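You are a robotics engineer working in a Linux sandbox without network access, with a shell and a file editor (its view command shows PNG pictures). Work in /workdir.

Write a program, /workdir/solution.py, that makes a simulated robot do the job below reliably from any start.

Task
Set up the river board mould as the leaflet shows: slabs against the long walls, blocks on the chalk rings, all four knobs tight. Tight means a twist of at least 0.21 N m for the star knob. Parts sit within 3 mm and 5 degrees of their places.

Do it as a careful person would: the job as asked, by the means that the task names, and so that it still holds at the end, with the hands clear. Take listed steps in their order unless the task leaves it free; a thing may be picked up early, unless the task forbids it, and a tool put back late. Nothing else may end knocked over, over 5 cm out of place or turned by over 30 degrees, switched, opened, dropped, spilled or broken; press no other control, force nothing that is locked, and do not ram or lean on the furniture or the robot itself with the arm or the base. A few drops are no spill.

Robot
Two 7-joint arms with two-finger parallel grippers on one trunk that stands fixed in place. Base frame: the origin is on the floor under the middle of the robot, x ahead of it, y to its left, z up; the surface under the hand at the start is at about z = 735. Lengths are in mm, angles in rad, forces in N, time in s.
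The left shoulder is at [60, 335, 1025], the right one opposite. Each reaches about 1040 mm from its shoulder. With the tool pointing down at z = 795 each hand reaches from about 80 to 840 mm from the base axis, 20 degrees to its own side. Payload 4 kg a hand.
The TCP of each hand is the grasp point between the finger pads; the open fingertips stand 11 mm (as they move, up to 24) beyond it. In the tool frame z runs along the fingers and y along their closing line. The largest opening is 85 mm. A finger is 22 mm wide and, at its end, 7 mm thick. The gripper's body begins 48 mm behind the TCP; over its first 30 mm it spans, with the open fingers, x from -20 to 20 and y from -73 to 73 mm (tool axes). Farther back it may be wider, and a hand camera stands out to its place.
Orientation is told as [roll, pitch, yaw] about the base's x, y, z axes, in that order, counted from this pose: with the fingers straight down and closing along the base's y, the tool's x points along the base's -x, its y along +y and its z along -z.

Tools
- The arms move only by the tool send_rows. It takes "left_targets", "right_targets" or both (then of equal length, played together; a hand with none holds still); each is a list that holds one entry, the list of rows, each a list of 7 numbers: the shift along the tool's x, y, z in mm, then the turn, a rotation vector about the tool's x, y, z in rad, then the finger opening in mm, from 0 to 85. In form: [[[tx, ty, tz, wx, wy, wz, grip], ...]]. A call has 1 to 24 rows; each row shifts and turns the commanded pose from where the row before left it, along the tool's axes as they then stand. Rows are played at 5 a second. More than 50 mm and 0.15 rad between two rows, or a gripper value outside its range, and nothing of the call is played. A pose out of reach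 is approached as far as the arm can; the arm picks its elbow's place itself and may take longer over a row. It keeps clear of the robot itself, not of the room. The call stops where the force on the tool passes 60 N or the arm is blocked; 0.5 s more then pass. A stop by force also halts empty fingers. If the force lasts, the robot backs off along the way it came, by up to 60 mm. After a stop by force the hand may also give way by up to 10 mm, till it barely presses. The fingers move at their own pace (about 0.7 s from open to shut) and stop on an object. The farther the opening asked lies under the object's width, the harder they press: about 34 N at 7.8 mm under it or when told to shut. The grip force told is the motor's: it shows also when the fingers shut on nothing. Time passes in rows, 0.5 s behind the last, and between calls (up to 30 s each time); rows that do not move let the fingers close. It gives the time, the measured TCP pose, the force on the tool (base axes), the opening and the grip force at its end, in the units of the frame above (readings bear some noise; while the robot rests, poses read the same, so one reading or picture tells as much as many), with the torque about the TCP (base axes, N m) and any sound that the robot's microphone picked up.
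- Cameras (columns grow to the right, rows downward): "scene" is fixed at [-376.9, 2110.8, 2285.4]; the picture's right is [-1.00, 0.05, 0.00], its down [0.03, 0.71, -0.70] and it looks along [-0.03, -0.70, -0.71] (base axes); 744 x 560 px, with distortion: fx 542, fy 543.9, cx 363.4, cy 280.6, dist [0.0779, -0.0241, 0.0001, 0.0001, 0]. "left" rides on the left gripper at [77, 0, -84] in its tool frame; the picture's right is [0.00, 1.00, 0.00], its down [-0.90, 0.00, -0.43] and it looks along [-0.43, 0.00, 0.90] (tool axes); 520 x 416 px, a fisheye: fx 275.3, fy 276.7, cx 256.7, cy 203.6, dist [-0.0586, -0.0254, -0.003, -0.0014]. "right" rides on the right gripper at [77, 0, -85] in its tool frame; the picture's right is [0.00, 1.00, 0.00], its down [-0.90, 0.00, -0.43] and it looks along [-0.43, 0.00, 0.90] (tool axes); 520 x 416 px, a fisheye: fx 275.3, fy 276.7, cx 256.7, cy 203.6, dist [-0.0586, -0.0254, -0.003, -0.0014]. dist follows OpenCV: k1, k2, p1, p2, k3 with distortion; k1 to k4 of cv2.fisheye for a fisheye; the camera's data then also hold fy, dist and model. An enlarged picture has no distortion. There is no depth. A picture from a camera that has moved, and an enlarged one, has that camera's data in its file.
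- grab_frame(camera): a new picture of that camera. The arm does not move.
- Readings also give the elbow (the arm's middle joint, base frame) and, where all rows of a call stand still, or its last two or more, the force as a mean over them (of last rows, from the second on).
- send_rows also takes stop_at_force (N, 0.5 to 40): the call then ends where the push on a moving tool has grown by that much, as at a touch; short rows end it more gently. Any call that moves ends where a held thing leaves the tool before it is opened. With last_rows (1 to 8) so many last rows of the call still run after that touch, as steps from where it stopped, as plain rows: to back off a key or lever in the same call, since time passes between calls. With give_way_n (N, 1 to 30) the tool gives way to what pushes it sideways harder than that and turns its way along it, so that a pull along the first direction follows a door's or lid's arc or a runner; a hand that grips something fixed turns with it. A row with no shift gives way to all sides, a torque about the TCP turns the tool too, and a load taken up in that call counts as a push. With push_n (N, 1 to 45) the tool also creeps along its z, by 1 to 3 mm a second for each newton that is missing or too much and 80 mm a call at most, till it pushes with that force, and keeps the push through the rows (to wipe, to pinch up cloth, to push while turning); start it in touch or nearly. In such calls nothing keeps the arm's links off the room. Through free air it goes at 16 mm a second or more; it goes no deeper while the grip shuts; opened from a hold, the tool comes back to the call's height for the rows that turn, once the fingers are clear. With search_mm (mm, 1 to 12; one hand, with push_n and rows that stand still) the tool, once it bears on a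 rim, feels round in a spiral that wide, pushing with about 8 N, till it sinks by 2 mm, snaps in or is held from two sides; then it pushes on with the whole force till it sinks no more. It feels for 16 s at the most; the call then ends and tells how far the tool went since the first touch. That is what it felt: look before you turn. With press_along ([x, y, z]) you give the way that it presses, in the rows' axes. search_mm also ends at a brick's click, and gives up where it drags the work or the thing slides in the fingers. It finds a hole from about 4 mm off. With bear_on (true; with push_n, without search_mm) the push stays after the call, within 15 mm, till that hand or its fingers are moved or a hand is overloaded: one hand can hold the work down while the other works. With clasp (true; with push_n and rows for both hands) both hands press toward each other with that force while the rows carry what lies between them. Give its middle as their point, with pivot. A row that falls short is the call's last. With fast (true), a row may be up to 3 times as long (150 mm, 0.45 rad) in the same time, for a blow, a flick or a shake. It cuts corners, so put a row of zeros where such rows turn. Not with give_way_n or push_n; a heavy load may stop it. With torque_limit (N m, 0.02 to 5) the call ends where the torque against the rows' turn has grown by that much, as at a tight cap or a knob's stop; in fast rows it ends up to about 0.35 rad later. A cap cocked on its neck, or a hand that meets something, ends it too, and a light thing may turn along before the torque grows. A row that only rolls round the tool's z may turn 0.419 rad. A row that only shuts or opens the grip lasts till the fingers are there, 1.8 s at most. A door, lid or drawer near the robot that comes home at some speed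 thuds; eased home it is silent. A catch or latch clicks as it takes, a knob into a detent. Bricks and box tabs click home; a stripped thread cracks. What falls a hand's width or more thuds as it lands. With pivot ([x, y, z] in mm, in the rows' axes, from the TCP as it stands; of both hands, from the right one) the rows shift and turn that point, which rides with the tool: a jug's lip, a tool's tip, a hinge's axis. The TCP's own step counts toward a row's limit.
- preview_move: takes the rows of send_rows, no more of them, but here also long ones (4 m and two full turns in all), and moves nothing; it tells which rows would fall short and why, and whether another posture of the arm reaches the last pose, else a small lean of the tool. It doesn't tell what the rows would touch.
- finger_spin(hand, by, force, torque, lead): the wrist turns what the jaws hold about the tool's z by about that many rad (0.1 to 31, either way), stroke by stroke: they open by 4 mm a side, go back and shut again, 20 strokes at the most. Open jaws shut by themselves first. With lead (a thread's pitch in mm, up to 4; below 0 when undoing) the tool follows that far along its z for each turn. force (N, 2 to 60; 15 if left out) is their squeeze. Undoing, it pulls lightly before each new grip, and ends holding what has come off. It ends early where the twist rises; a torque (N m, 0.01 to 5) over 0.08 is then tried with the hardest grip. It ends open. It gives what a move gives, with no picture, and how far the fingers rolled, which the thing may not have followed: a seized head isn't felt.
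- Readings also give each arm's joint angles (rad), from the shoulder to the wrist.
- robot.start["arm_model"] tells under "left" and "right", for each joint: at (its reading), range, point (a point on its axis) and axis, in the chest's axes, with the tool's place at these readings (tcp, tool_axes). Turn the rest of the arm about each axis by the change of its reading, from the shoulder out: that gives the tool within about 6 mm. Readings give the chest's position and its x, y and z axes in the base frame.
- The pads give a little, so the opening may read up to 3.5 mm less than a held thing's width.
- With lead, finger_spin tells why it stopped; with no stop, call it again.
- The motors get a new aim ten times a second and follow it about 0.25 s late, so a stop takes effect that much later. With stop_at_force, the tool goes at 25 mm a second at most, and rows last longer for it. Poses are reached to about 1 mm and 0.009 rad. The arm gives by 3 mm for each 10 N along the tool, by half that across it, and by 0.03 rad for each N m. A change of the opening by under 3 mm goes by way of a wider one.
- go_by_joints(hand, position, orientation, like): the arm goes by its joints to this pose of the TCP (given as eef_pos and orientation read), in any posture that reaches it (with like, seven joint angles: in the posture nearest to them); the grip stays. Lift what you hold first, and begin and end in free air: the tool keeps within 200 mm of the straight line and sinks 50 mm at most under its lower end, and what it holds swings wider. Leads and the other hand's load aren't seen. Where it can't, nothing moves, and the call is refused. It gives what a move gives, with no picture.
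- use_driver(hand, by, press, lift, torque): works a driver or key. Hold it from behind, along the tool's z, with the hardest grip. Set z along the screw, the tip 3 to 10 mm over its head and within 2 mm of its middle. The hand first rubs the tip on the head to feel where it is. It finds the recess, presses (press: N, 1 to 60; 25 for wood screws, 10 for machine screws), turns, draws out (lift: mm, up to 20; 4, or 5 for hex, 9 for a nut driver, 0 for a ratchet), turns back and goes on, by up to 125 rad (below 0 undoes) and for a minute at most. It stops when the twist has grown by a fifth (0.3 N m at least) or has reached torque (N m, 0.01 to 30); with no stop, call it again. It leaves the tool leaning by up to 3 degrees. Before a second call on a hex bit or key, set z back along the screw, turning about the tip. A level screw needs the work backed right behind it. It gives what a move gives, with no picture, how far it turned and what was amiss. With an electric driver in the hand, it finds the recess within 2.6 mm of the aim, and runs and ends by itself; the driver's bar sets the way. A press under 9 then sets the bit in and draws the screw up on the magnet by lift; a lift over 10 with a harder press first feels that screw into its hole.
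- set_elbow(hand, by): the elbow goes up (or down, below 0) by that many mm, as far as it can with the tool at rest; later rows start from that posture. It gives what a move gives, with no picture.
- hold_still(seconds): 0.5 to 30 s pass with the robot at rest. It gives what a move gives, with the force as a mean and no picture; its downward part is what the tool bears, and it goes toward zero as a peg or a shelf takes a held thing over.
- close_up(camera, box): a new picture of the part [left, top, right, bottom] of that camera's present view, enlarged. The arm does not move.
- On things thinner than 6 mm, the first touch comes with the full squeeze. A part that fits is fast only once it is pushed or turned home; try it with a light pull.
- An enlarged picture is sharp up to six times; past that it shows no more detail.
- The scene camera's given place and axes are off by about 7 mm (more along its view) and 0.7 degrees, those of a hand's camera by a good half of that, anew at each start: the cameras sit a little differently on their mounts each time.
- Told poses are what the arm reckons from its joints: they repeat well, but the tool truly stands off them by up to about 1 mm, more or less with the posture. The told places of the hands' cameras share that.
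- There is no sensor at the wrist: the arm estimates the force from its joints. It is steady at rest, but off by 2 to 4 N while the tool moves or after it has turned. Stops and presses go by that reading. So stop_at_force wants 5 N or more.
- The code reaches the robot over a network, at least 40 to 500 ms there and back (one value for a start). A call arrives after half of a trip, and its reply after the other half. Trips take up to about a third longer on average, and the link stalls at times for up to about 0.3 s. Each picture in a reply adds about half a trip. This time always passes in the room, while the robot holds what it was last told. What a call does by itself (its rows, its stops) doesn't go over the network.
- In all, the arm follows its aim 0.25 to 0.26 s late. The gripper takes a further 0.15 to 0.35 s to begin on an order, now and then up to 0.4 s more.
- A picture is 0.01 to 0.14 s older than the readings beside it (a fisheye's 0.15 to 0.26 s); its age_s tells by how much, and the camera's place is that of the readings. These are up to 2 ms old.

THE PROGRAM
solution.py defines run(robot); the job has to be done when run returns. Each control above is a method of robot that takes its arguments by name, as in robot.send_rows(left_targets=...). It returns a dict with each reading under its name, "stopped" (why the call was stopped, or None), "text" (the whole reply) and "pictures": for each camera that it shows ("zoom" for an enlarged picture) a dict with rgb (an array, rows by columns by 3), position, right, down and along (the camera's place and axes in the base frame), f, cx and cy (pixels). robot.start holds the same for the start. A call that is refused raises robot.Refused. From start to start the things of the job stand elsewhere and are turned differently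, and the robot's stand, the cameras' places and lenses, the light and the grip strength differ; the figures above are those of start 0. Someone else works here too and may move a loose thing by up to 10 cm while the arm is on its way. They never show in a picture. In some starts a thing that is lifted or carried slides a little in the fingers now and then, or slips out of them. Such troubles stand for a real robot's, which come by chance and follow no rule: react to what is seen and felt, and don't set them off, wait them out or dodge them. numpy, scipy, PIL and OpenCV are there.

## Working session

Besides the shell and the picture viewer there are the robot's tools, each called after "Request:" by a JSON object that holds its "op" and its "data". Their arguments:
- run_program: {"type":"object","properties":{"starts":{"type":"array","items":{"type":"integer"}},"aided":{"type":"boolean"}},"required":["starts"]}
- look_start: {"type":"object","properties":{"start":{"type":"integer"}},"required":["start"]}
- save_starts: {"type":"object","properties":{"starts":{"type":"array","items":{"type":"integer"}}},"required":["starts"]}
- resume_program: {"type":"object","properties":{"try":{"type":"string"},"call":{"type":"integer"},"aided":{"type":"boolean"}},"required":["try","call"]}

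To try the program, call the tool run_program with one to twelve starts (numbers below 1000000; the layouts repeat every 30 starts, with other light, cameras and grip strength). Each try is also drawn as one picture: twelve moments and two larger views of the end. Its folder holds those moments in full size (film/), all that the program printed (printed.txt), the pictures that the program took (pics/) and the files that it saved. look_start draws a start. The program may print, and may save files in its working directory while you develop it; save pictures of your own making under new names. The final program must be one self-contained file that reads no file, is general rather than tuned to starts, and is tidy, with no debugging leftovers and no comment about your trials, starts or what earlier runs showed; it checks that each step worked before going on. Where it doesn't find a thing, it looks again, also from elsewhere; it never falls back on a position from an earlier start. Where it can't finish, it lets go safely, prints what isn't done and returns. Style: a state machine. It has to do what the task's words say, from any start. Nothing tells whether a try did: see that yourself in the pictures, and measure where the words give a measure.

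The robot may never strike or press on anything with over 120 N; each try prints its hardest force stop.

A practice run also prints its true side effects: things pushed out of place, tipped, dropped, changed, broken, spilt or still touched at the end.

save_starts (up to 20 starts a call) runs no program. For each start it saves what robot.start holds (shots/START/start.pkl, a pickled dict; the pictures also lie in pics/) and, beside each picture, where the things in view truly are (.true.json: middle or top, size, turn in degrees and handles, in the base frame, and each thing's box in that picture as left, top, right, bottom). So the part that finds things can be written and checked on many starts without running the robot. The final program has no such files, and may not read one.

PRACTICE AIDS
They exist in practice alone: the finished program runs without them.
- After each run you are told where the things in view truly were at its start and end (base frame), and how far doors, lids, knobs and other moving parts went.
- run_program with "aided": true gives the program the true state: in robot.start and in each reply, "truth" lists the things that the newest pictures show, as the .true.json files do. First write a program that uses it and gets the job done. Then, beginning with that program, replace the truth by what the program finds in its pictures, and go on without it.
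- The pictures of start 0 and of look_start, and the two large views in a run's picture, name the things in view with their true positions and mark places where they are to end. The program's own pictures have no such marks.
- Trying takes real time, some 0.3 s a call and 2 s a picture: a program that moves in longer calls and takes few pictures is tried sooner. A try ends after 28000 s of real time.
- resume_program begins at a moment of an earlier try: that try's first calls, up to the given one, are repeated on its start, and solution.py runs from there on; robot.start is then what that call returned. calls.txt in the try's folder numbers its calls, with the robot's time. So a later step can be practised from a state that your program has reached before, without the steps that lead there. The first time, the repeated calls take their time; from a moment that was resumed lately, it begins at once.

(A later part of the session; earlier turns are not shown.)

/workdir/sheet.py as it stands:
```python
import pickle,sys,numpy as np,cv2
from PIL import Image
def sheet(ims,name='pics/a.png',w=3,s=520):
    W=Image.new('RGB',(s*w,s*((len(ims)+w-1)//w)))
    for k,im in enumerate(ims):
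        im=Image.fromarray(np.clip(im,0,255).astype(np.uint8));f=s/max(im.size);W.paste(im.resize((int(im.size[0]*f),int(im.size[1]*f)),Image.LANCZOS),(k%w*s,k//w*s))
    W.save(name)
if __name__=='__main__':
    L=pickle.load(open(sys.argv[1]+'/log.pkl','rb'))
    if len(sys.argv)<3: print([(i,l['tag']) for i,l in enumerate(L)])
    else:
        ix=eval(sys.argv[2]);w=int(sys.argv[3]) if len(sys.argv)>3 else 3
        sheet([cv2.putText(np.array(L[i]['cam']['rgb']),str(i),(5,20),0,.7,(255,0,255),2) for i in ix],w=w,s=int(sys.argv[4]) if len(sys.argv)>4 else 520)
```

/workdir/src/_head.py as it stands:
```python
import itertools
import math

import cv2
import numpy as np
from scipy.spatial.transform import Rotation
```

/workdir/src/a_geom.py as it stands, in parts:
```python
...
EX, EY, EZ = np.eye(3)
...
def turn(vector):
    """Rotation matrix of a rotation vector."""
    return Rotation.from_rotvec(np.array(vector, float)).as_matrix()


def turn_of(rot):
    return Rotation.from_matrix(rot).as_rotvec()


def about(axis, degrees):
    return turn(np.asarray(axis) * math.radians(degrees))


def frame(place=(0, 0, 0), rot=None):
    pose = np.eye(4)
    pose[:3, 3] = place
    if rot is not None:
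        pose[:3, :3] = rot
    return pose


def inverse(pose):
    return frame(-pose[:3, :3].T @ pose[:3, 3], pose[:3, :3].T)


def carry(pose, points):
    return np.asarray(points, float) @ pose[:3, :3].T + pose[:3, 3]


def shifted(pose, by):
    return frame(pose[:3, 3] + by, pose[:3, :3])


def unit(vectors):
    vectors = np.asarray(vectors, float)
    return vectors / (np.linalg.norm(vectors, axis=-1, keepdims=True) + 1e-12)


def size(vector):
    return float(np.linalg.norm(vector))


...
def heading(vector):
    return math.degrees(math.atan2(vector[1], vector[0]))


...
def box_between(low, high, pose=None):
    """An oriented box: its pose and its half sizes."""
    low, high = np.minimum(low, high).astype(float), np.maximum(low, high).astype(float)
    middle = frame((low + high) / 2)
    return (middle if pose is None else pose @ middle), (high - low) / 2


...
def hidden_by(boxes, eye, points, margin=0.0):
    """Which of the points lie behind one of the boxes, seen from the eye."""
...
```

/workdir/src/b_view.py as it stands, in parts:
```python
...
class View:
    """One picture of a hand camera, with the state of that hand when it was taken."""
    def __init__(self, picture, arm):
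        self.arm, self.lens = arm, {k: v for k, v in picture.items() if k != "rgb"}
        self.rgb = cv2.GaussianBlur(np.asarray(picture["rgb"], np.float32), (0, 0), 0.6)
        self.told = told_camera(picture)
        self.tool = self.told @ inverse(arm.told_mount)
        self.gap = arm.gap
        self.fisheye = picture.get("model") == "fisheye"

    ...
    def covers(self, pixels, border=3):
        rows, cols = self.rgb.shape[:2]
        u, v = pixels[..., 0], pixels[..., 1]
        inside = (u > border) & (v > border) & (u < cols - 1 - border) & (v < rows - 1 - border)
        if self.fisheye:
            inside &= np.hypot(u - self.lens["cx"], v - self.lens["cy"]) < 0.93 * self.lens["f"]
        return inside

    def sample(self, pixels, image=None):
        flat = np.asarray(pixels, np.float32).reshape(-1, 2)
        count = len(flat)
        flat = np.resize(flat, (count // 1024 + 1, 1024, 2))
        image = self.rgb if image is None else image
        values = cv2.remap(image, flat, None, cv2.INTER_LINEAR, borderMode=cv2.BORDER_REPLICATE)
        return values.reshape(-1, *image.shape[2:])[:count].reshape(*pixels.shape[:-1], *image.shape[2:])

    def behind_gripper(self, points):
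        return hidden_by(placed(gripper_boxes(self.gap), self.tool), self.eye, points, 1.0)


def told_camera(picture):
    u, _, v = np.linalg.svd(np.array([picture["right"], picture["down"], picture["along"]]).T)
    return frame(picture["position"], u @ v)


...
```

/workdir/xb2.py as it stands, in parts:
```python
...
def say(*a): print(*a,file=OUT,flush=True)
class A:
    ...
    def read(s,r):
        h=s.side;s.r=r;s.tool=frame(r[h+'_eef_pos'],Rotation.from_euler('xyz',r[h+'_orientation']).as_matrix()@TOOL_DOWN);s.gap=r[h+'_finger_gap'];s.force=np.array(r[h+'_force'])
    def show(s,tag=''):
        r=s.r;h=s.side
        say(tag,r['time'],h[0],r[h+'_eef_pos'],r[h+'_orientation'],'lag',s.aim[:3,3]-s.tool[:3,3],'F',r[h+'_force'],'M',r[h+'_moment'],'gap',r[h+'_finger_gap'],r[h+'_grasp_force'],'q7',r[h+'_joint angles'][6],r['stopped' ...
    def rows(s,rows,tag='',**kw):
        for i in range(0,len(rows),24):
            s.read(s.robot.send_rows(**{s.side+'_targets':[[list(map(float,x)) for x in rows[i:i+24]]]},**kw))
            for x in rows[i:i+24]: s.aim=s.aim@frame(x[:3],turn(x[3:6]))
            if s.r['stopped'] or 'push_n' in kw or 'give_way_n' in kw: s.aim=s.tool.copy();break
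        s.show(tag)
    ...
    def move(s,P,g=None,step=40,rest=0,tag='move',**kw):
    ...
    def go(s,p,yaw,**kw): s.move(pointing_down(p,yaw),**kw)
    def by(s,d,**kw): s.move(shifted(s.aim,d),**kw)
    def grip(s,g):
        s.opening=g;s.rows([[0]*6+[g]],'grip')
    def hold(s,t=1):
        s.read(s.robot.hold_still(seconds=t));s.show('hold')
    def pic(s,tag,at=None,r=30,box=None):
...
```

View /workdir/pics/a.png

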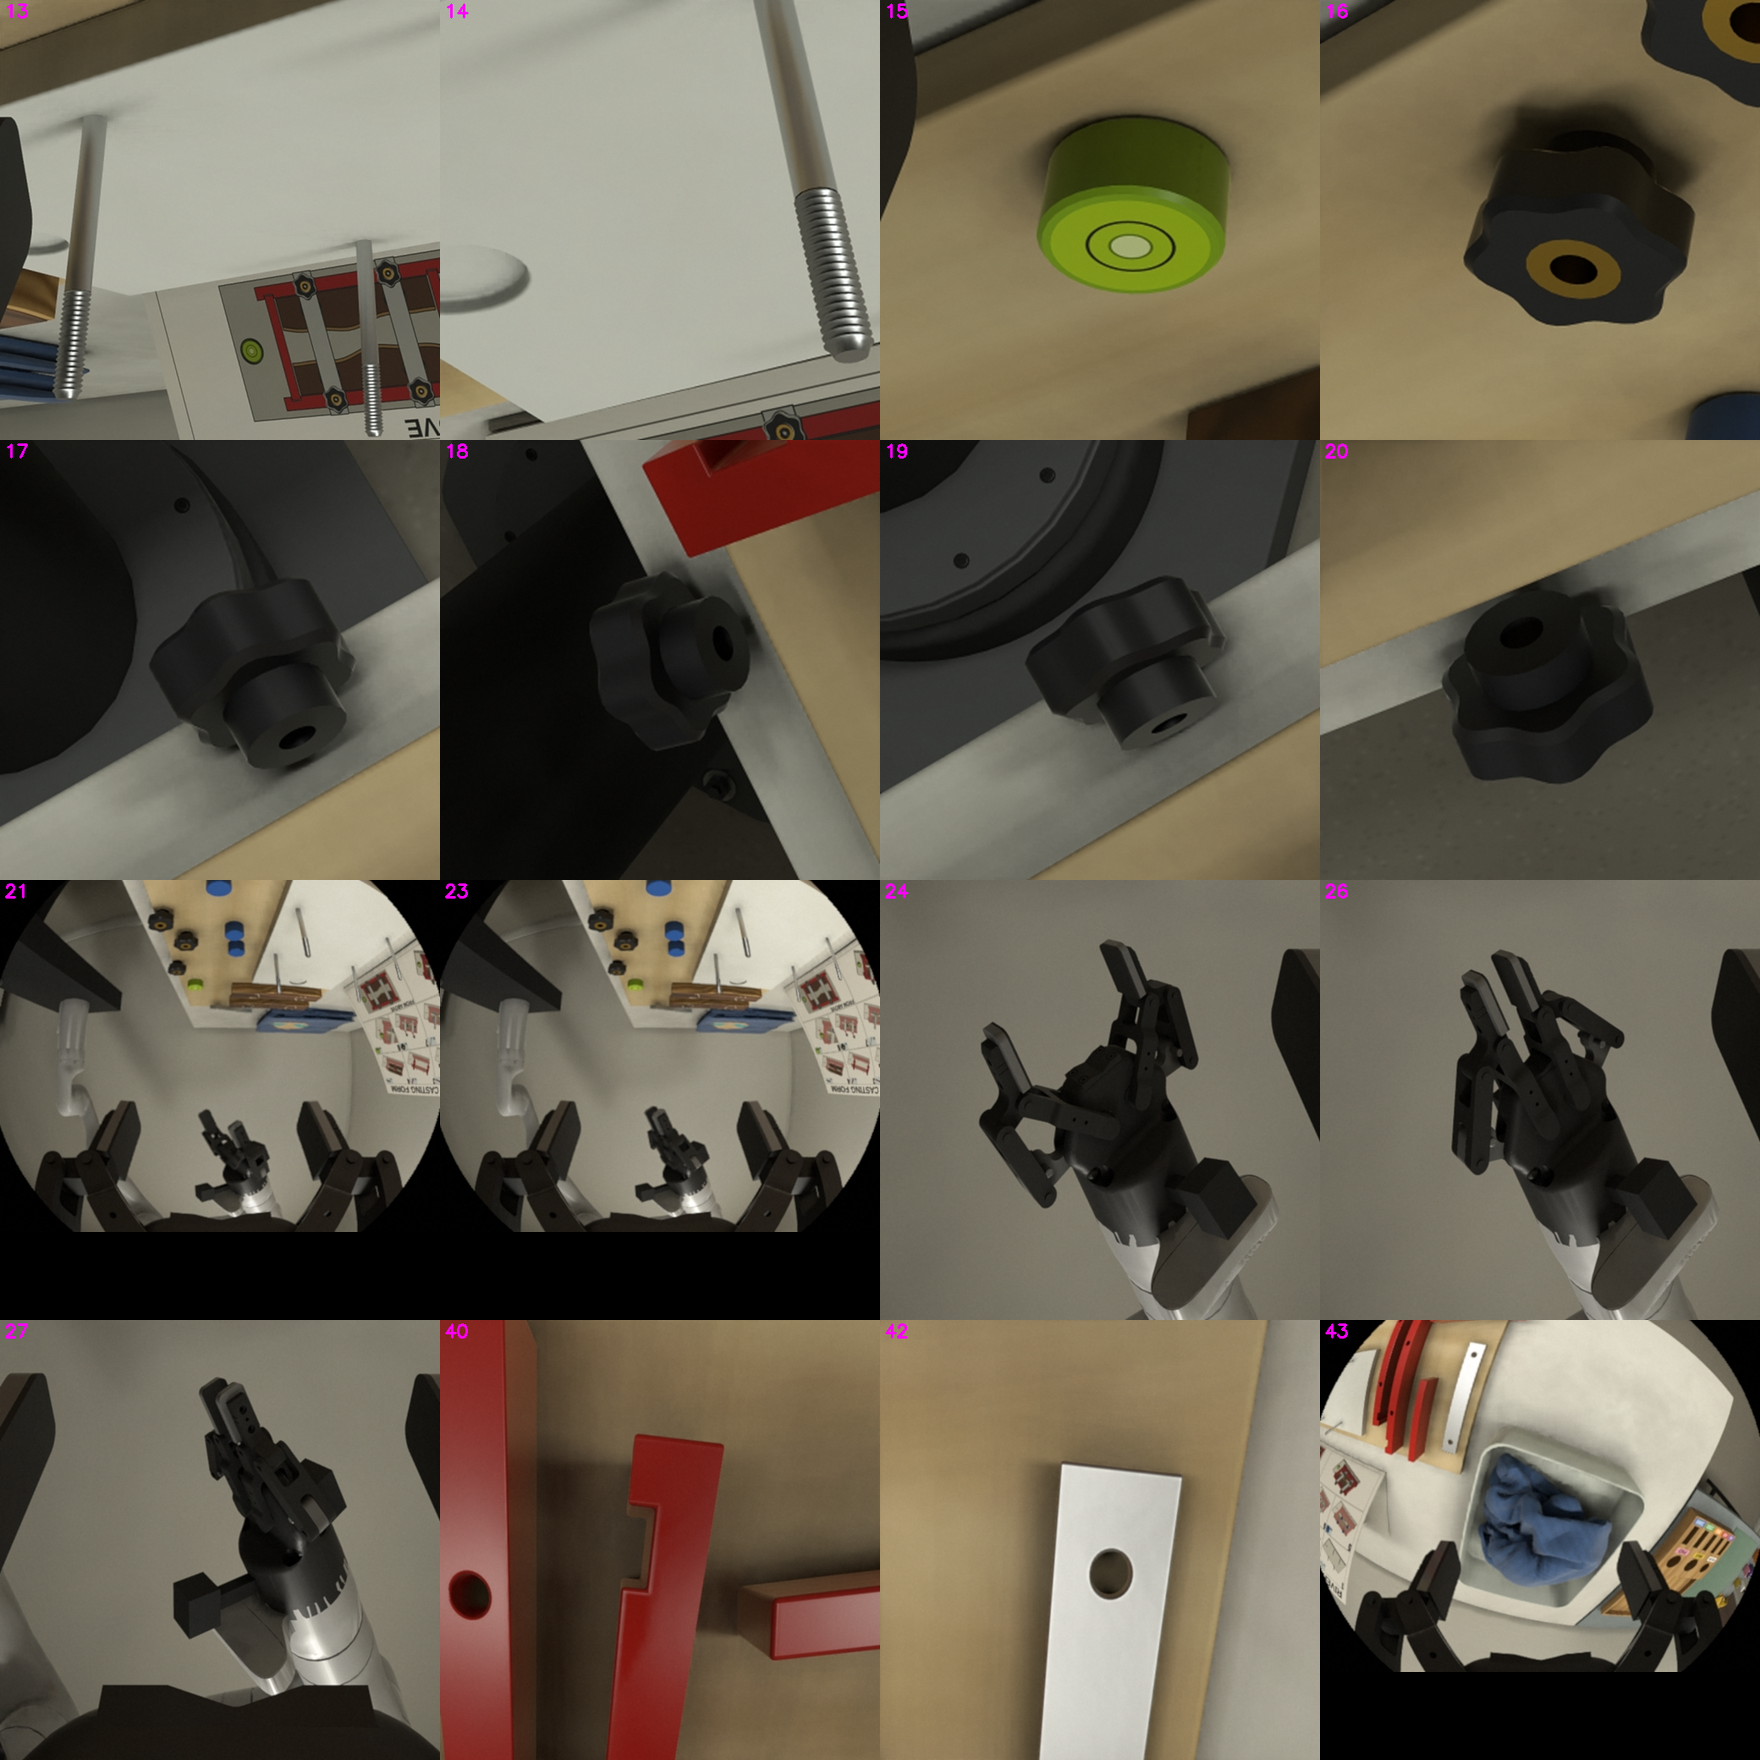

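```bash
cd /workdir; cat > src/c_edges.py <<'E'
# ---------------------------------------------------------------- edge models and their fit

SHARP, ROUND = 0, 1


def edge_rows(points, tangents, face_a, face_b, outward, kind=SHARP, sign=0, weight=1.0):
    """Edge samples as rows. Sign is +1 where the picture is brighter outside the edge."""
    columns = [np.broadcast_to(c, points.shape) for c in (points, tangents, face_a, face_b, outward)]
    return np.hstack(columns + [np.broadcast_to([kind, sign, weight], points.shape)])


def along_outline(outline, step):
    """Points, tangents and outward normals along an anticlockwise polygon."""
    corners = np.c_[outline, np.zeros(len(outline))]
    sides = np.roll(corners, -1, 0) - corners
    lengths = np.linalg.norm(sides, axis=1)
    counts = np.ceil(lengths / step).astype(int)
    which = np.repeat(np.arange(len(sides)), counts)
    share = np.concatenate([(np.arange(n) + 0.5) / n for n in counts])
    tangents = unit(sides[which])
    return corners[which] + sides[which] * share[:, None], tangents, np.cross(tangents, EZ)


def rim(outline, z, up, step=5.0, sign=0, weight=1.0):
    """The edge between a level face, looking up or down, and the sides under its outline."""
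    points, tangents, normals = along_outline(outline, step)
    return edge_rows(points + z * EZ, tangents, up * EZ, normals, normals + up * EZ, SHARP, sign, weight)


def mark(outline, z, up, sign=0, step=5.0, weight=1.0):
    """The outline of a hole or of a printed patch in a level face."""
    points, tangents, normals = along_outline(outline, step)
    return edge_rows(points + z * EZ, tangents, up * EZ, up * EZ, normals, SHARP, sign, weight)


def uprights(outline, low, high, step=5.0, sign=0, weight=1.0):
    """The upright edges of a prism; those of a rounded side only show as its contour."""
    corners = np.c_[outline, np.zeros(len(outline))]
    after = np.cross(unit(np.roll(corners, -1, 0) - corners), EZ)
    count = max(2, round((high - low) / step))
    heights = (low + (high - low) * (np.arange(count) + 0.5) / count)[:, None] * EZ
    return np.vstack([edge_rows(corner + heights, EZ, a, b, a + b, SHARP if a @ b < 0.5 else ROUND, sign, weight)
                      for corner, a, b in zip(corners, np.roll(after, 1, 0), after) if np.cross(a, b)[2] > 0])


def prism(outline, low, high, step=5.0):
    return np.vstack([rim(outline, high, 1, step), rim(outline, low, -1, step), uprights(outline, low, high, step)])


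def circle(radius, x=0.0, y=0.0, count=36):
    angles = np.arange(count) * 2 * np.pi / count
    return np.c_[x + radius * np.cos(angles), y + radius * np.sin(angles)]


def rectangle(x0, x1, y0, y1):
    return np.array([[x0, y0], [x1, y0], [x1, y1], [x0, y1]], float)


def visible_edges(view, edges, pose, blockers=()):
    """The edge samples that a view shows: their rows, places, tangents and search directions."""
    eye = (view.eye - pose[:3, 3]) @ pose[:3, :3]
    rays = unit(eye - edges[:, :3])
    a, b = (rays * edges[:, 6:9]).sum(1), (rays * edges[:, 9:12]).sum(1)
    edges = edges[np.where(edges[:, 15] == ROUND, a * b <= 0, np.maximum(a, b) > 0.12)]
    points = carry(pose, edges[:, :3])
    keep = view.covers(view.pixels(points), 6)
    keep[keep] = ~view.behind_gripper(points[keep]) & ~hidden_by(blockers, view.eye, points[keep])
    edges, points = edges[keep], points[keep]
    tangents = edges[:, 3:6] @ pose[:3, :3].T
    across = unit(np.cross(tangents, points - view.eye))
    across *= np.where((across * (edges[:, 12:15] @ pose[:3, :3].T)).sum(1) < 0, -1, 1)[:, None]
    return edges, points, tangents, across


def find_edges(view, edges, pose, reach, blockers=()):
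    """Search across each visible edge sample. Gives places, directions, offsets, strengths and noise in mm."""
    edges, points, tangents, across = visible_edges(view, edges, pose, blockers)
    if not len(points):
        return points, across, np.zeros(0), np.zeros(0), np.zeros(0), edges
    pixels = view.pixels(points)
    per_mm = view.pixels(points + across) - pixels
    scale = np.linalg.norm(per_mm, axis=1)
    lengthwise = unit(view.pixels(points + tangents) - pixels)
    reach = np.maximum(reach * scale, 1.6)
    half = min(60, math.ceil(reach.max() / 0.6))
    step = reach / half
    offsets = step[:, None] * np.arange(-half - 1, half + 2)
    line = pixels[:, None] + offsets[..., None] * unit(per_mm)[:, None]
    colours = sum(view.sample(line + side * lengthwise[:, None]) for side in (-1.2, 0, 1.2)) / 3
    slope = np.gradient(np.log(colours + 25), axis=1) / step[:, None, None]
    sign = edges[:, 16:17]
    response = np.linalg.norm(slope, axis=2) * ((sign == 0) | (sign * slope.sum(2) > 0))
    inner = response[:, 1:-1]
    peaks = (inner >= response[:, :-2]) & (inner > response[:, 2:])
    merit = peaks * np.sqrt(inner) * np.exp(-0.7 * (offsets[:, 1:-1] / reach[:, None]) ** 2)
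    rows, best = np.arange(len(points)), merit.argmax(1) + 1
    before, peak, after = (response[rows, best + k] for k in (-1, 0, 1))
    fraction = np.clip(0.5 * (before - after) / np.minimum(before - 2 * peak + after, -1e-9), -0.5, 0.5)
    strength = np.clip((peak - 0.012) / 0.04, 0, 1) * (merit.max(1) > 0)
    return points, across, (offsets[rows, best] + fraction * step) / scale, strength, np.hypot(0.45 / scale, 0.12), edges


def twist_rows(points, directions, centre):
    """How far each point moves along its direction for a small shift and turn about the centre."""
    return np.hstack([directions, np.cross(points - centre, directions)])


def robust_step(rows, offsets, weights, noise, spread, prior, pull):
    """Least squares with outliers weighted down, against a prior (information matrix, wanted step)."""
    step = np.zeros(rows.shape[1])
    for tolerance in (spread, spread / 2, spread / 3, spread / 4):
        misfit = (offsets - rows @ step) / np.maximum(noise, tolerance)
        weighted = rows.T * (weights / noise ** 2 / (1 + misfit ** 2) ** 2)
        step = np.linalg.solve(weighted @ rows + prior, weighted @ offsets + prior @ pull)
    return step


def stiffness(shift, tilt, axes=np.eye(3)):
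    """A prior from the play in mm and degrees along and about the given axes."""
    play = np.r_[np.broadcast_to(shift, 3), np.radians(np.broadcast_to(tilt, 3))]
    both = np.kron(np.eye(2), axes)
    return both @ np.diag(EDGE_REDUNDANCY / play ** 2) @ both.T


EDGE_REDUNDANCY = 8.0


def fit_pose(edges, pose, views, reaches, prior, blockers=(), anchor=None):
    """Move a model onto its edges in the views. Gives the pose and the share of its edges that were found."""
    anchor = pose if anchor is None else anchor
    for reach in reaches:
        found = [find_edges(view, edges, pose, reach, blockers) for view in views]
        points, across, offsets, strength, noise, rows = (np.concatenate(part) for part in zip(*found))
        if len(points) < 8:
            return pose, 0.0
        pull = np.r_[anchor[:3, 3] - pose[:3, 3], turn_of(anchor[:3, :3] @ pose[:3, :3].T)]
        terms = twist_rows(points, across, pose[:3, 3])
        step = robust_step(terms, offsets, strength * rows[:, 17], noise, reach, prior, pull)
        pose = frame(pose[:3, 3] + step[:3], turn(step[3:]) @ pose[:3, :3])
    close = np.exp(-0.5 * ((offsets - terms @ step) / (0.25 + 1.3 * noise)) ** 2)
    return pose, float((close * strength) @ rows[:, 17] / rows[:, 17].sum())


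E
cat > dev.py <<'E'
import pickle,glob,sys,types,json
_src=''.join(open(f).read() for f in ['/workdir/src/_head.py']+sorted(glob.glob('/workdir/src/[a-z]*.py')))
exec(compile(_src,'solution','exec'),globals())
from sheet import sheet
np.set_printoptions(precision=2,suppress=True,linewidth=200)
def load(run):
    L=pickle.load(open(run+'/log.pkl','rb'));arms={};V=[]
    for l in L:
        if l['hand'] not in arms:
            tm=l.get('told_mount')
            if tm is None: tm=inverse(frame(*l['pose']))@told_camera(l['cam'])
            arms[l['hand']]=types.SimpleNamespace(told_mount=tm,mount=tm.copy(),side=l['hand'])
        a=arms[l['hand']];a.gap=l['gap'];v=View(l['cam'],a);v.tag=l['tag'];v.log=l;V.append(v)
    return V,arms
def draw(view,items,k=2,blockers=()):
    im=cv2.resize(np.array(view.log['cam']['rgb']),None,fx=k,fy=k,interpolation=cv2.INTER_CUBIC)
    for e,p in items:
        _,X,_,_=visible_edges(view,e,p,blockers)
        for u in (view.pixels(X)+.5)*k-.5: cv2.circle(im,tuple(np.round(u*8).astype(int).tolist()),8,(0,255,255),-1,cv2.LINE_AA,3)
    return im
def plane(view,T,u0,u1,v0,v1,res,step=10):
    U,W=np.meshgrid(np.arange(u0,u1,res),np.arange(v1,v0,-res))
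    im=view.sample(view.pixels(carry(T,np.stack([U,W,0*U],-1)))).clip(0,255)
    im=(255*(im/255)**.7).astype(np.uint8).copy()
    for v in np.arange(np.ceil(v0/step)*step,v1,step):
        cv2.putText(im,str(int(v)),(0,int((v1-v)/res)),0,.35,(255,0,255),1)
        for u in np.arange(np.ceil(u0/step)*step,u1,step): cv2.circle(im,(int(round((u-u0)/res)),int(round((v1-v)/res))),1,(0,255,255),-1)
    for u in np.arange(np.ceil(u0/step)*step,u1,step): cv2.putText(im,str(int(u)),(int((u-u0)/res)-8,10),0,.35,(255,0,255),1)
    return im
def pz(p): return f"{p[:3,3]} yaw {heading(p[:3,0]):.2f} up {p[:3,2]*100}"
if 'gripper_boxes' not in globals():
    def gripper_boxes(gap): return [box_between([-12,s*gap/2,-30],[12,s*(gap/2+9),24]) for s in(1,-1)]+[box_between([-20,s*gap/2,-80],[20,s*75,-12]) for s in(1,-1)]+[box_between([-38,-40,-150],[38,40,-60])]
E
cat > geo3.py <<'E'
from dev import *
def line(a,b,n):
    a,b=np.array(a,float),np.array(b,float);P=a+(b-a)*np.linspace(.05,.95,40)[:,None]
    return edge_rows(P,unit(b-a),EZ,np.array(n,float),np.array(n,float)+EZ,SHARP,-1)
def joint(V,objs,reaches):
    arms=list({id(v.arm):v.arm for v in V}.values())
    for reach in reaches:
        R=[];O=[];W=[];N=[];who=[];n=6*len(arms)+3*len(objs)
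        for vi,v in enumerate(V):
            for j,(name,e,p,zf) in enumerate(objs):
                X,b,s,w,no,_=find_edges(v,e,p,reach)
                r=np.zeros((len(X),n));k=[id(a) for a in arms].index(id(v.arm));C=v.camera
                t=twist_rows(X,b,v.eye);r[:,6*k:6*k+6]=-t@np.kron(np.eye(2),C[:3,:3]);r[:,6*len(arms)+3*j:][:,:3]=b
                R.append(r);O.append(s);W.append(w);N.append(np.maximum(no,.3));who+=[vi]*len(X)
        pr=np.diag(np.r_[[.1,.1,.1,1e4,1e4,1e4]*len(arms),np.ravel([[1,1,1e5 if o[3] else 1] for o in objs])])
        R,O,W,N=map(np.concatenate,(R,O,W,N))
        st=robust_step(R,O,W,N,reach,pr,np.zeros(n))
        for k,a in enumerate(arms): a.mount=a.mount@frame(st[6*k:6*k+3],turn(st[6*k+3:6*k+6]))
        for j,o in enumerate(objs): o[2][:3,3]+=st[6*len(arms)+3*j:][:3]
    for a in arms:
        d=inverse(a.told_mount)@a.mount;print(a.side,d[:3,3],np.degrees(turn_of(d[:3,:3])))
    for o in objs: print(o[0],o[2][:3,3])
    who=np.array(who);print([round(float(np.median(np.abs((O-R@st)[(who==i)&(W>.3)]))),2) for i in range(len(V)) if (who==i).any()])
def plate_objs(c):
    x,y=c;o=[]
    o.append(('near',line([0,-150,0],[0,150,0],[-1,0,0]),frame([x-86,y-20,765]),1))
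    o.append(('far',line([0,-150,0],[0,150,0],[1,0,0]),frame([x+86,y-20,765]),0))
    o.append(('right',line([-80,0,0],[80,0,0],[0,-1,0]),frame([x,y-175,765]),0))
    o.append(('left',line([-80,0,0],[80,0,0],[0,1,0]),frame([x,y+135,765]),0))
    o.append(('recess',mark(circle(17),0,1,1),frame([x,y-151,765]),0))
    for a in(-1,1):
        for b in(-1,1): o.append(('stud',uprights(circle(3),3,55,3),frame([x+a*69,y+b*55,765]),1))
    return o
if __name__=='__main__':
    V,arms=load('runs/006_start2')
    for S in (V[:15],V[28:40]):
        o=plate_objs((631,45))
        for yy in (-237,-317):
          for xx in (555,665): 
            if S[0].arm.side=='right': o.append(('ring',np.vstack([mark(circle(13.0),0,1,1),mark(circle(14.2),0,1,-1)]),frame([xx,yy,775]),1))
        joint(S,o,[7,7,5,5,4,3,2,2,1.5,1,1,1])
    pickle.dump({k:a.mount for k,a in arms.items()},open('m2.pkl','wb'))
E
python3 geo3.py
```

```text
right [-3.35  2.09 -2.18] [0.27 0.01 0.13]
near [544.58  25.   765.  ]
far [715.02  25.   767.71]
right [ 631.   -137.78  772.72]
left [631.   181.22 752.41]
recess [ 630.15 -109.25  765.49]
stud [549.44  -9.5  765.  ]
stud [549.66 107.54 765.  ]
stud [706.83 -13.94 765.  ]
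stud [710.82  98.33 765.  ]
ring [ 553.94 -239.44  775.  ]
ring [ 664.76 -235.96  775.  ]
ring [ 555.32 -315.24  775.  ]
ring [ 667.23 -317.92  775.  ]
[0.54, 0.5, 0.39, 0.19, 0.47, 0.44, 0.32, 0.16, 0.48, 0.27, 0.51, 0.12, 0.32, 0.55, 0.16]
left [-1.21 -4.94  5.99] [ 0.06  0.06 -0.19]
near [545.33  25.   765.  ]
far [716.38  25.   766.27]
right [ 631. -130.  765.]
left [631.   182.2  751.43]
recess [ 631.9  -105.28  764.5 ]
stud [548.32 -16.99 765.  ]
stud [548.51 111.9  765.  ]
stud [711.91 -13.08 765.  ]
stud [712.09 101.48 765.  ]
[0.35, 0.2, 0.26, 0.24, 0.3, 0.15, 0.33, 0.39, 0.25, 0.1, 0.2, 0.23]
```

```bash
cd /workdir; sed -i 's/plate_objs((631,45))/plate_objs((631,-5))/' geo3.py; python3 geo3.py
```

```text
right [-3.52  2.05 -2.45] [0.23 0.03 0.12]
near [544.51 -25.   765.01]
far [714.82 -25.   768.56]
right [ 631.   -180.07  769.08]
left [631.   129.91 767.55]
recess [ 629.88 -157.23  768.32]
stud [561.96 -60.33 765.  ]
stud [561.98  49.68 765.  ]
stud [698.28 -60.53 765.  ]
stud [698.44  49.82 765.  ]
ring [ 553.37 -238.72  775.  ]
ring [ 664.71 -236.21  775.  ]
ring [ 555.37 -315.64  775.  ]
ring [ 664.63 -315.93  775.  ]
[0.46, 0.17, 0.33, 0.12, 0.32, 0.15, 0.3, 0.17, 0.37, 0.22, 0.32, 0.11, 0.35, 0.16, 0.09]
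left [-1.54 -4.51  5.76] [ 0.14  0.13 -0.21]
near [545.28 -25.   765.  ]
far [716.62 -25.   766.13]
right [ 631.   -180.48  767.88]
left [631.   130.94 766.35]
recess [ 630.69 -156.97  767.43]
stud [562.53 -60.48 765.  ]
stud [562.63  50.47 765.  ]
stud [699.87 -60.53 765.  ]
stud [699.39  50.52 765.  ]
[0.24, 0.14, 0.22, 0.17, 0.33, 0.19, 0.29, 0.19, 0.31, 0.18, 0.15, 0.25]
```

```bash
cd /workdir; cat > geo4.py <<'E'
from dev import *
V,arms=load('runs/006_start2')
for i in (0,2,4,6,10,28,32,34,38):
    f,z=V[i],V[i+1]
    U,W=np.meshgrid(np.arange(520.),np.arange(520.));l=z.lens
    P=carry(z.camera,np.stack([(U+.5-l['cx'])/l['f'],(W+.5-l['cy'])/l['f'],U*0+1],-1)*250)
    a=f.sample(f.pixels(P)).mean(-1);b=cv2.GaussianBlur(z.rgb.mean(-1),(0,0),1.2)
    out=[]
    for (r,c) in((0,0),(0,260),(260,0),(260,260)):
        M=np.eye(2,3,dtype=np.float32)
        try:
            cv2.findTransformECC(b[r:r+260,c:c+260],a[r:r+260,c:c+260],M,cv2.MOTION_TRANSLATION,(3,50,1e-5),None,3)
            out.append(M[:,2]*275/l['f'])
        except: out.append([9,9])
    print(i,np.ravel(out),size(f.told[:3,3]-z.told[:3,3]).__round__(2),l['f'])
M=pickle.load(open('m2.pkl','rb'))
for k in arms: arms[k].mount=M[k]
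side=lambda p,yaw: frame(p,about(EZ,yaw)@about(EX,90))
ims=[plane(V[40],frame([590,225,793]),-135,-75,-30,30,.12,5),plane(V[41],frame([590,225,793]),-85,-25,-30,30,.12,5),plane(V[42],frame([610,325,763]),-100,-40,-30,30,.12,5),
plane(V[13],side([562,-60.3,768],-70),-35,35,-3,67,.14,5),plane(V[14],side([562,-60.3,768],-100),-35,35,-3,67,.14,5),plane(V[17],frame([384,150,749]),-25,25,-25,25,.1,5)]
sheet(ims,s=500)
E
python3 geo4.py
```

```text
0 [-0.29 -0.11 -0.07 -0.17 -0.24 -0.22 -0.1  -0.13] 0.0 480.7
2 [-0.25  0.04 -0.1  -0.38 -0.3  -0.18 -0.16 -0.34] 0.1 419.8
4 [-0.73  0.47  4.4  -0.13 -0.07 -0.27 -0.18 -0.14] 0.1 366.9
6 [ 0.46  0.23 -0.17 -0.13 -0.09 -0.24 -0.19 -0.15] 0.0 416.2
10 [-0.91  0.94  6.16 58.19 -0.23 -0.43 -0.16 -0.45] 0.1 238.3
28 [-0.28  0.17  0.   -0.58 -0.38  0.05 -0.1  -0.17] 0.1 413.3
32 [ 0.66  0.28 -0.06 -0.13  0.04 -0.24 -0.12 -0.15] 0.1 414.1
34 [-0.28 -0.09 -0.02 -0.29 -0.17 -0.05  0.02 -0.03] 0.1 480.7
38 [-3.8   0.24 -0.49  0.34 -0.2  -0.23 -0.21 -0.22] 0.1 251.7
```

View /workdir/pics/a.png

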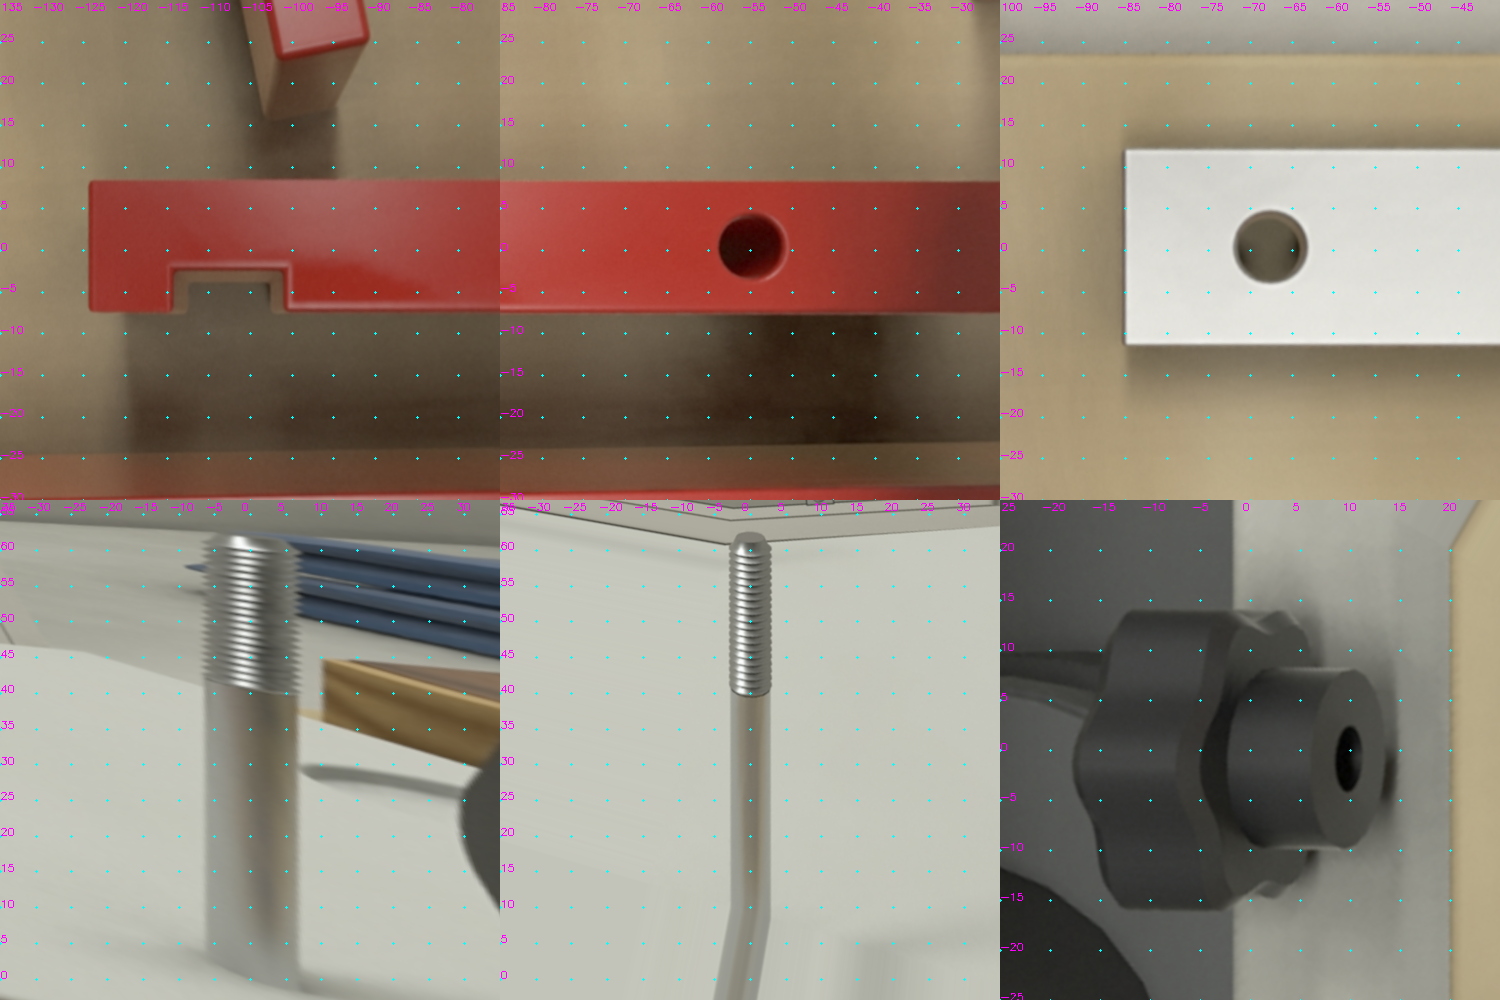

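```bash
cd /workdir; python3 - <<'E'
s=open('xb2.py').read()
s=s.replace("if s.r['stopped'] or 'push_n'","if 'out of reach' in s.r['text']: s.show(tag);raise SystemExit('reach')\n            if s.r['stopped'] or 'push_n'")
s+='''
    def pick(s,p,yaw,width,tag):
        p=np.array(p,float)
        s.go([*p[:2],900],yaw,g=width+16,rest=3);s.go(p+[0,0,45],yaw,rest=3);s.pic(tag+' before')
        s.go(p,yaw,step=10,stop_at_force=10,rest=2,tag='down');s.grip(max(0,width-12));s.hold(.5)
        s.go([*p[:2],900],yaw,rest=2,tag='lift')
    def put(s,p,yaw,lift,width,tag,box):
        p=np.array(p,float)
        s.go([*p[:2],900],yaw);s.go(p+[0,0,lift],yaw,rest=5,tag='hover');s.pic(tag+' hover');s.pic(tag+' hoverz',box=box)
        s.go(p-[0,0,3],yaw,step=3,stop_at_force=8,tag='INSERT '+tag+' want %.1f'%p[2]);s.hold(.5)
        if s.tool[2,3]>p[2]+3:
            s.rows([[0]*6+[s.opening]]*4,'search',push_n=10,search_mm=4)
            s.go([*s.tool[:2,3],p[2]-3],yaw,step=3,stop_at_force=10,tag='INSERT again');s.hold(.5)
        s.pic(tag+' in');s.grip(width);s.hold(.5)
    def up(s): s.move(shifted(s.aim,[0,0,900-s.aim[2,3]]),rest=2,tag='up')
'''
open('xb2.py','w').write(s)
E
cat > x3.py <<'E'
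def run(robot):
    l,r=A(robot,'left'),A(robot,'right');t0=time.time()
    cx,cy=530,-5
    r.go([450,-330,1000],0)
    box=[150,0,370,300]
    l.pick([490,175,790],0,16,'long');l.put([cx-68,cy,805],90,68,30,'long',box);l.up()
    l.pick([490,225,790],180,16,'long');l.put([cx+68,cy,805],90,68,30,'long',box);l.up()
    l.pick([389,273,790],0,12,'short');l.put([cx,cy+108,805],0,46,26,'short',box);l.up()
    l.pick([551,273,790],0,12,'short');l.put([cx,cy-108,805],0,46,26,'short',box);l.up()
    l.go([450,300,1000],10)
    # slab: straight edge at y=-255, bulge at +12 along x
    r.pick([522,-231,783],0,48,'slab');r.put([cx-60+11+24,cy-12,798],-90,46,54,'slab',box);r.up();r.pic('after')
    r.go([cx+15,cy-12,850],-90,g=0);r.go([cx+15,cy-12,798],-90,step=10,stop_at_force=8)
    r.go([cx-10,cy-12,798],-90,step=2,stop_at_force=8,tag='PUSH');r.by([4,0,0]);r.up();r.pic('after')
    r.pick([522,-311,783],-180,48,'slab');r.put([cx+60-10-24,cy+12,798],-90,46,53,'slab',box);r.up();r.pic('after')
    r.go([cx-2,cy+12,850],-90,g=0);r.go([cx-2,cy+12,798],-90,step=10,stop_at_force=8)
    r.go([cx+10,cy+12,798],-90,step=2,stop_at_force=8,tag='PUSH');r.by([-4,0,0]);r.up();r.pic('after')
    for p,q in (((386,-152),(-42,-55)),((396,-87),(42,-55)),((386,25),(-42,55)),((411,130),(42,55))):
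        r.pick([*p,781],0,24,'block');r.put([cx+q[0],cy+q[1],818],0,10,34,'block',[190,130,330,290]);r.up()
    r.pick([510,-381,779],0,24,'bar');r.put([cx,cy-55,834],0,28,36,'bar',box);r.up()
    r.go([450,-330,1000],0)
    l.pick([510,325,779],0,24,'bar');l.put([cx,cy+55,834],0,28,36,'bar',box);l.up()
    l.go([450,300,1000],10);r.go([560,0,950],0,g=85,rest=3);r.pic('after')
    say(time.time()-t0)
E
cat src/_head.py src/a_geom.py src/b_view.py xb2.py x3.py > solution.py
```

```text
(no output)
```

Request:
{"op": "run_program", "data": {"starts": [5]}}

```text
start 5: the program ran to its end; ended at 360 s after 236 calls; force stops 0; side effects: none; picture: runs/007_start5/film.png
truly, at the start (base frame, mm): long mould wall middle [490.0, 175.0, 773.0], turned -180.0 degrees; short mould wall middle [389.0, 273.0, 773.0], turned 0.0 degrees; live-edge walnut slab middle [510.0, -232.0, 764.0], turned 0.0 degrees; clamp bar middle [510.0, 325.0, 758.0], turned 0.0 degrees; long mould wall middle [490.0, 225.0, 773.0], turned -180.0 degrees; short mould wall middle [551.0, 273.0, 773.0], turned 0.0 degrees; live-edge walnut slab middle [510.0, -312.0, 764.0], turned 0.0 degrees; clamp bar middle [510.0, -381.0, 758.0], turned 0.0 degrees; hold-down block middle [411.0, 130.0, 762.0], turned -32.0 degrees; hold-down block middle [386.0, 25.0, 762.0], turned -11.0 degrees; hold-down block middle [396.0, -87.0, 762.0], turned 69.0 degrees; hold-down block middle [386.0, -152.0, 762.0], turned 127.0 degrees; round spirit level middle [355.0, -276.0, 760.0], turned 63.0 degrees; star knob middle [315.0, 139.0, 763.0], turned 76.0 degrees; star knob middle [338.0, 29.0, 763.0], turned -90.0 degrees; star knob middle [307.0, -36.0, 763.0], turned 102.0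 degrees
truly, at the end (base frame, mm): long mould wall middle [460.0, -5.0, 789.0], turned -90.0 degrees; short mould wall middle [529.0, 104.0, 789.0], turned 1.0 degrees; live-edge walnut slab middle [493.0, -4.0, 780.0], turned -90.0 degrees; clamp bar middle [529.0, 49.0, 814.0], turned 0.0 degrees; long mould wall middle [598.0, -4.0, 789.0], turned 90.0 degrees; short mould wall middle [527.0, -113.0, 789.0], turned 1.0 degrees; live-edge walnut slab middle [546.0, -3.0, 780.0], turned 87.0 degrees; clamp bar middle [531.0, -60.0, 814.0], turned 0.0 degrees; hold-down block middle [578.0, -60.0, 781.0], turned 87.0 degrees; hold-down block middle [489.0, -61.0, 800.0], turned 126.0 degrees; round spirit level middle [355.0, -276.0, 760.0], turned 63.0 degrees; star knob middle [315.0, 139.0, 763.0], turned 76.0 degrees; star knob middle [338.0, 29.0, 763.0], turned -90.0 degrees; star knob middle [307.0, -36.0, 763.0], turned 102.0 degrees; star knob middle [338.0, -103.0, 763.0], turned -90.0 degrees; mould base middle [529.0, -25.0, 791.0], turned -90.0 degrees
```

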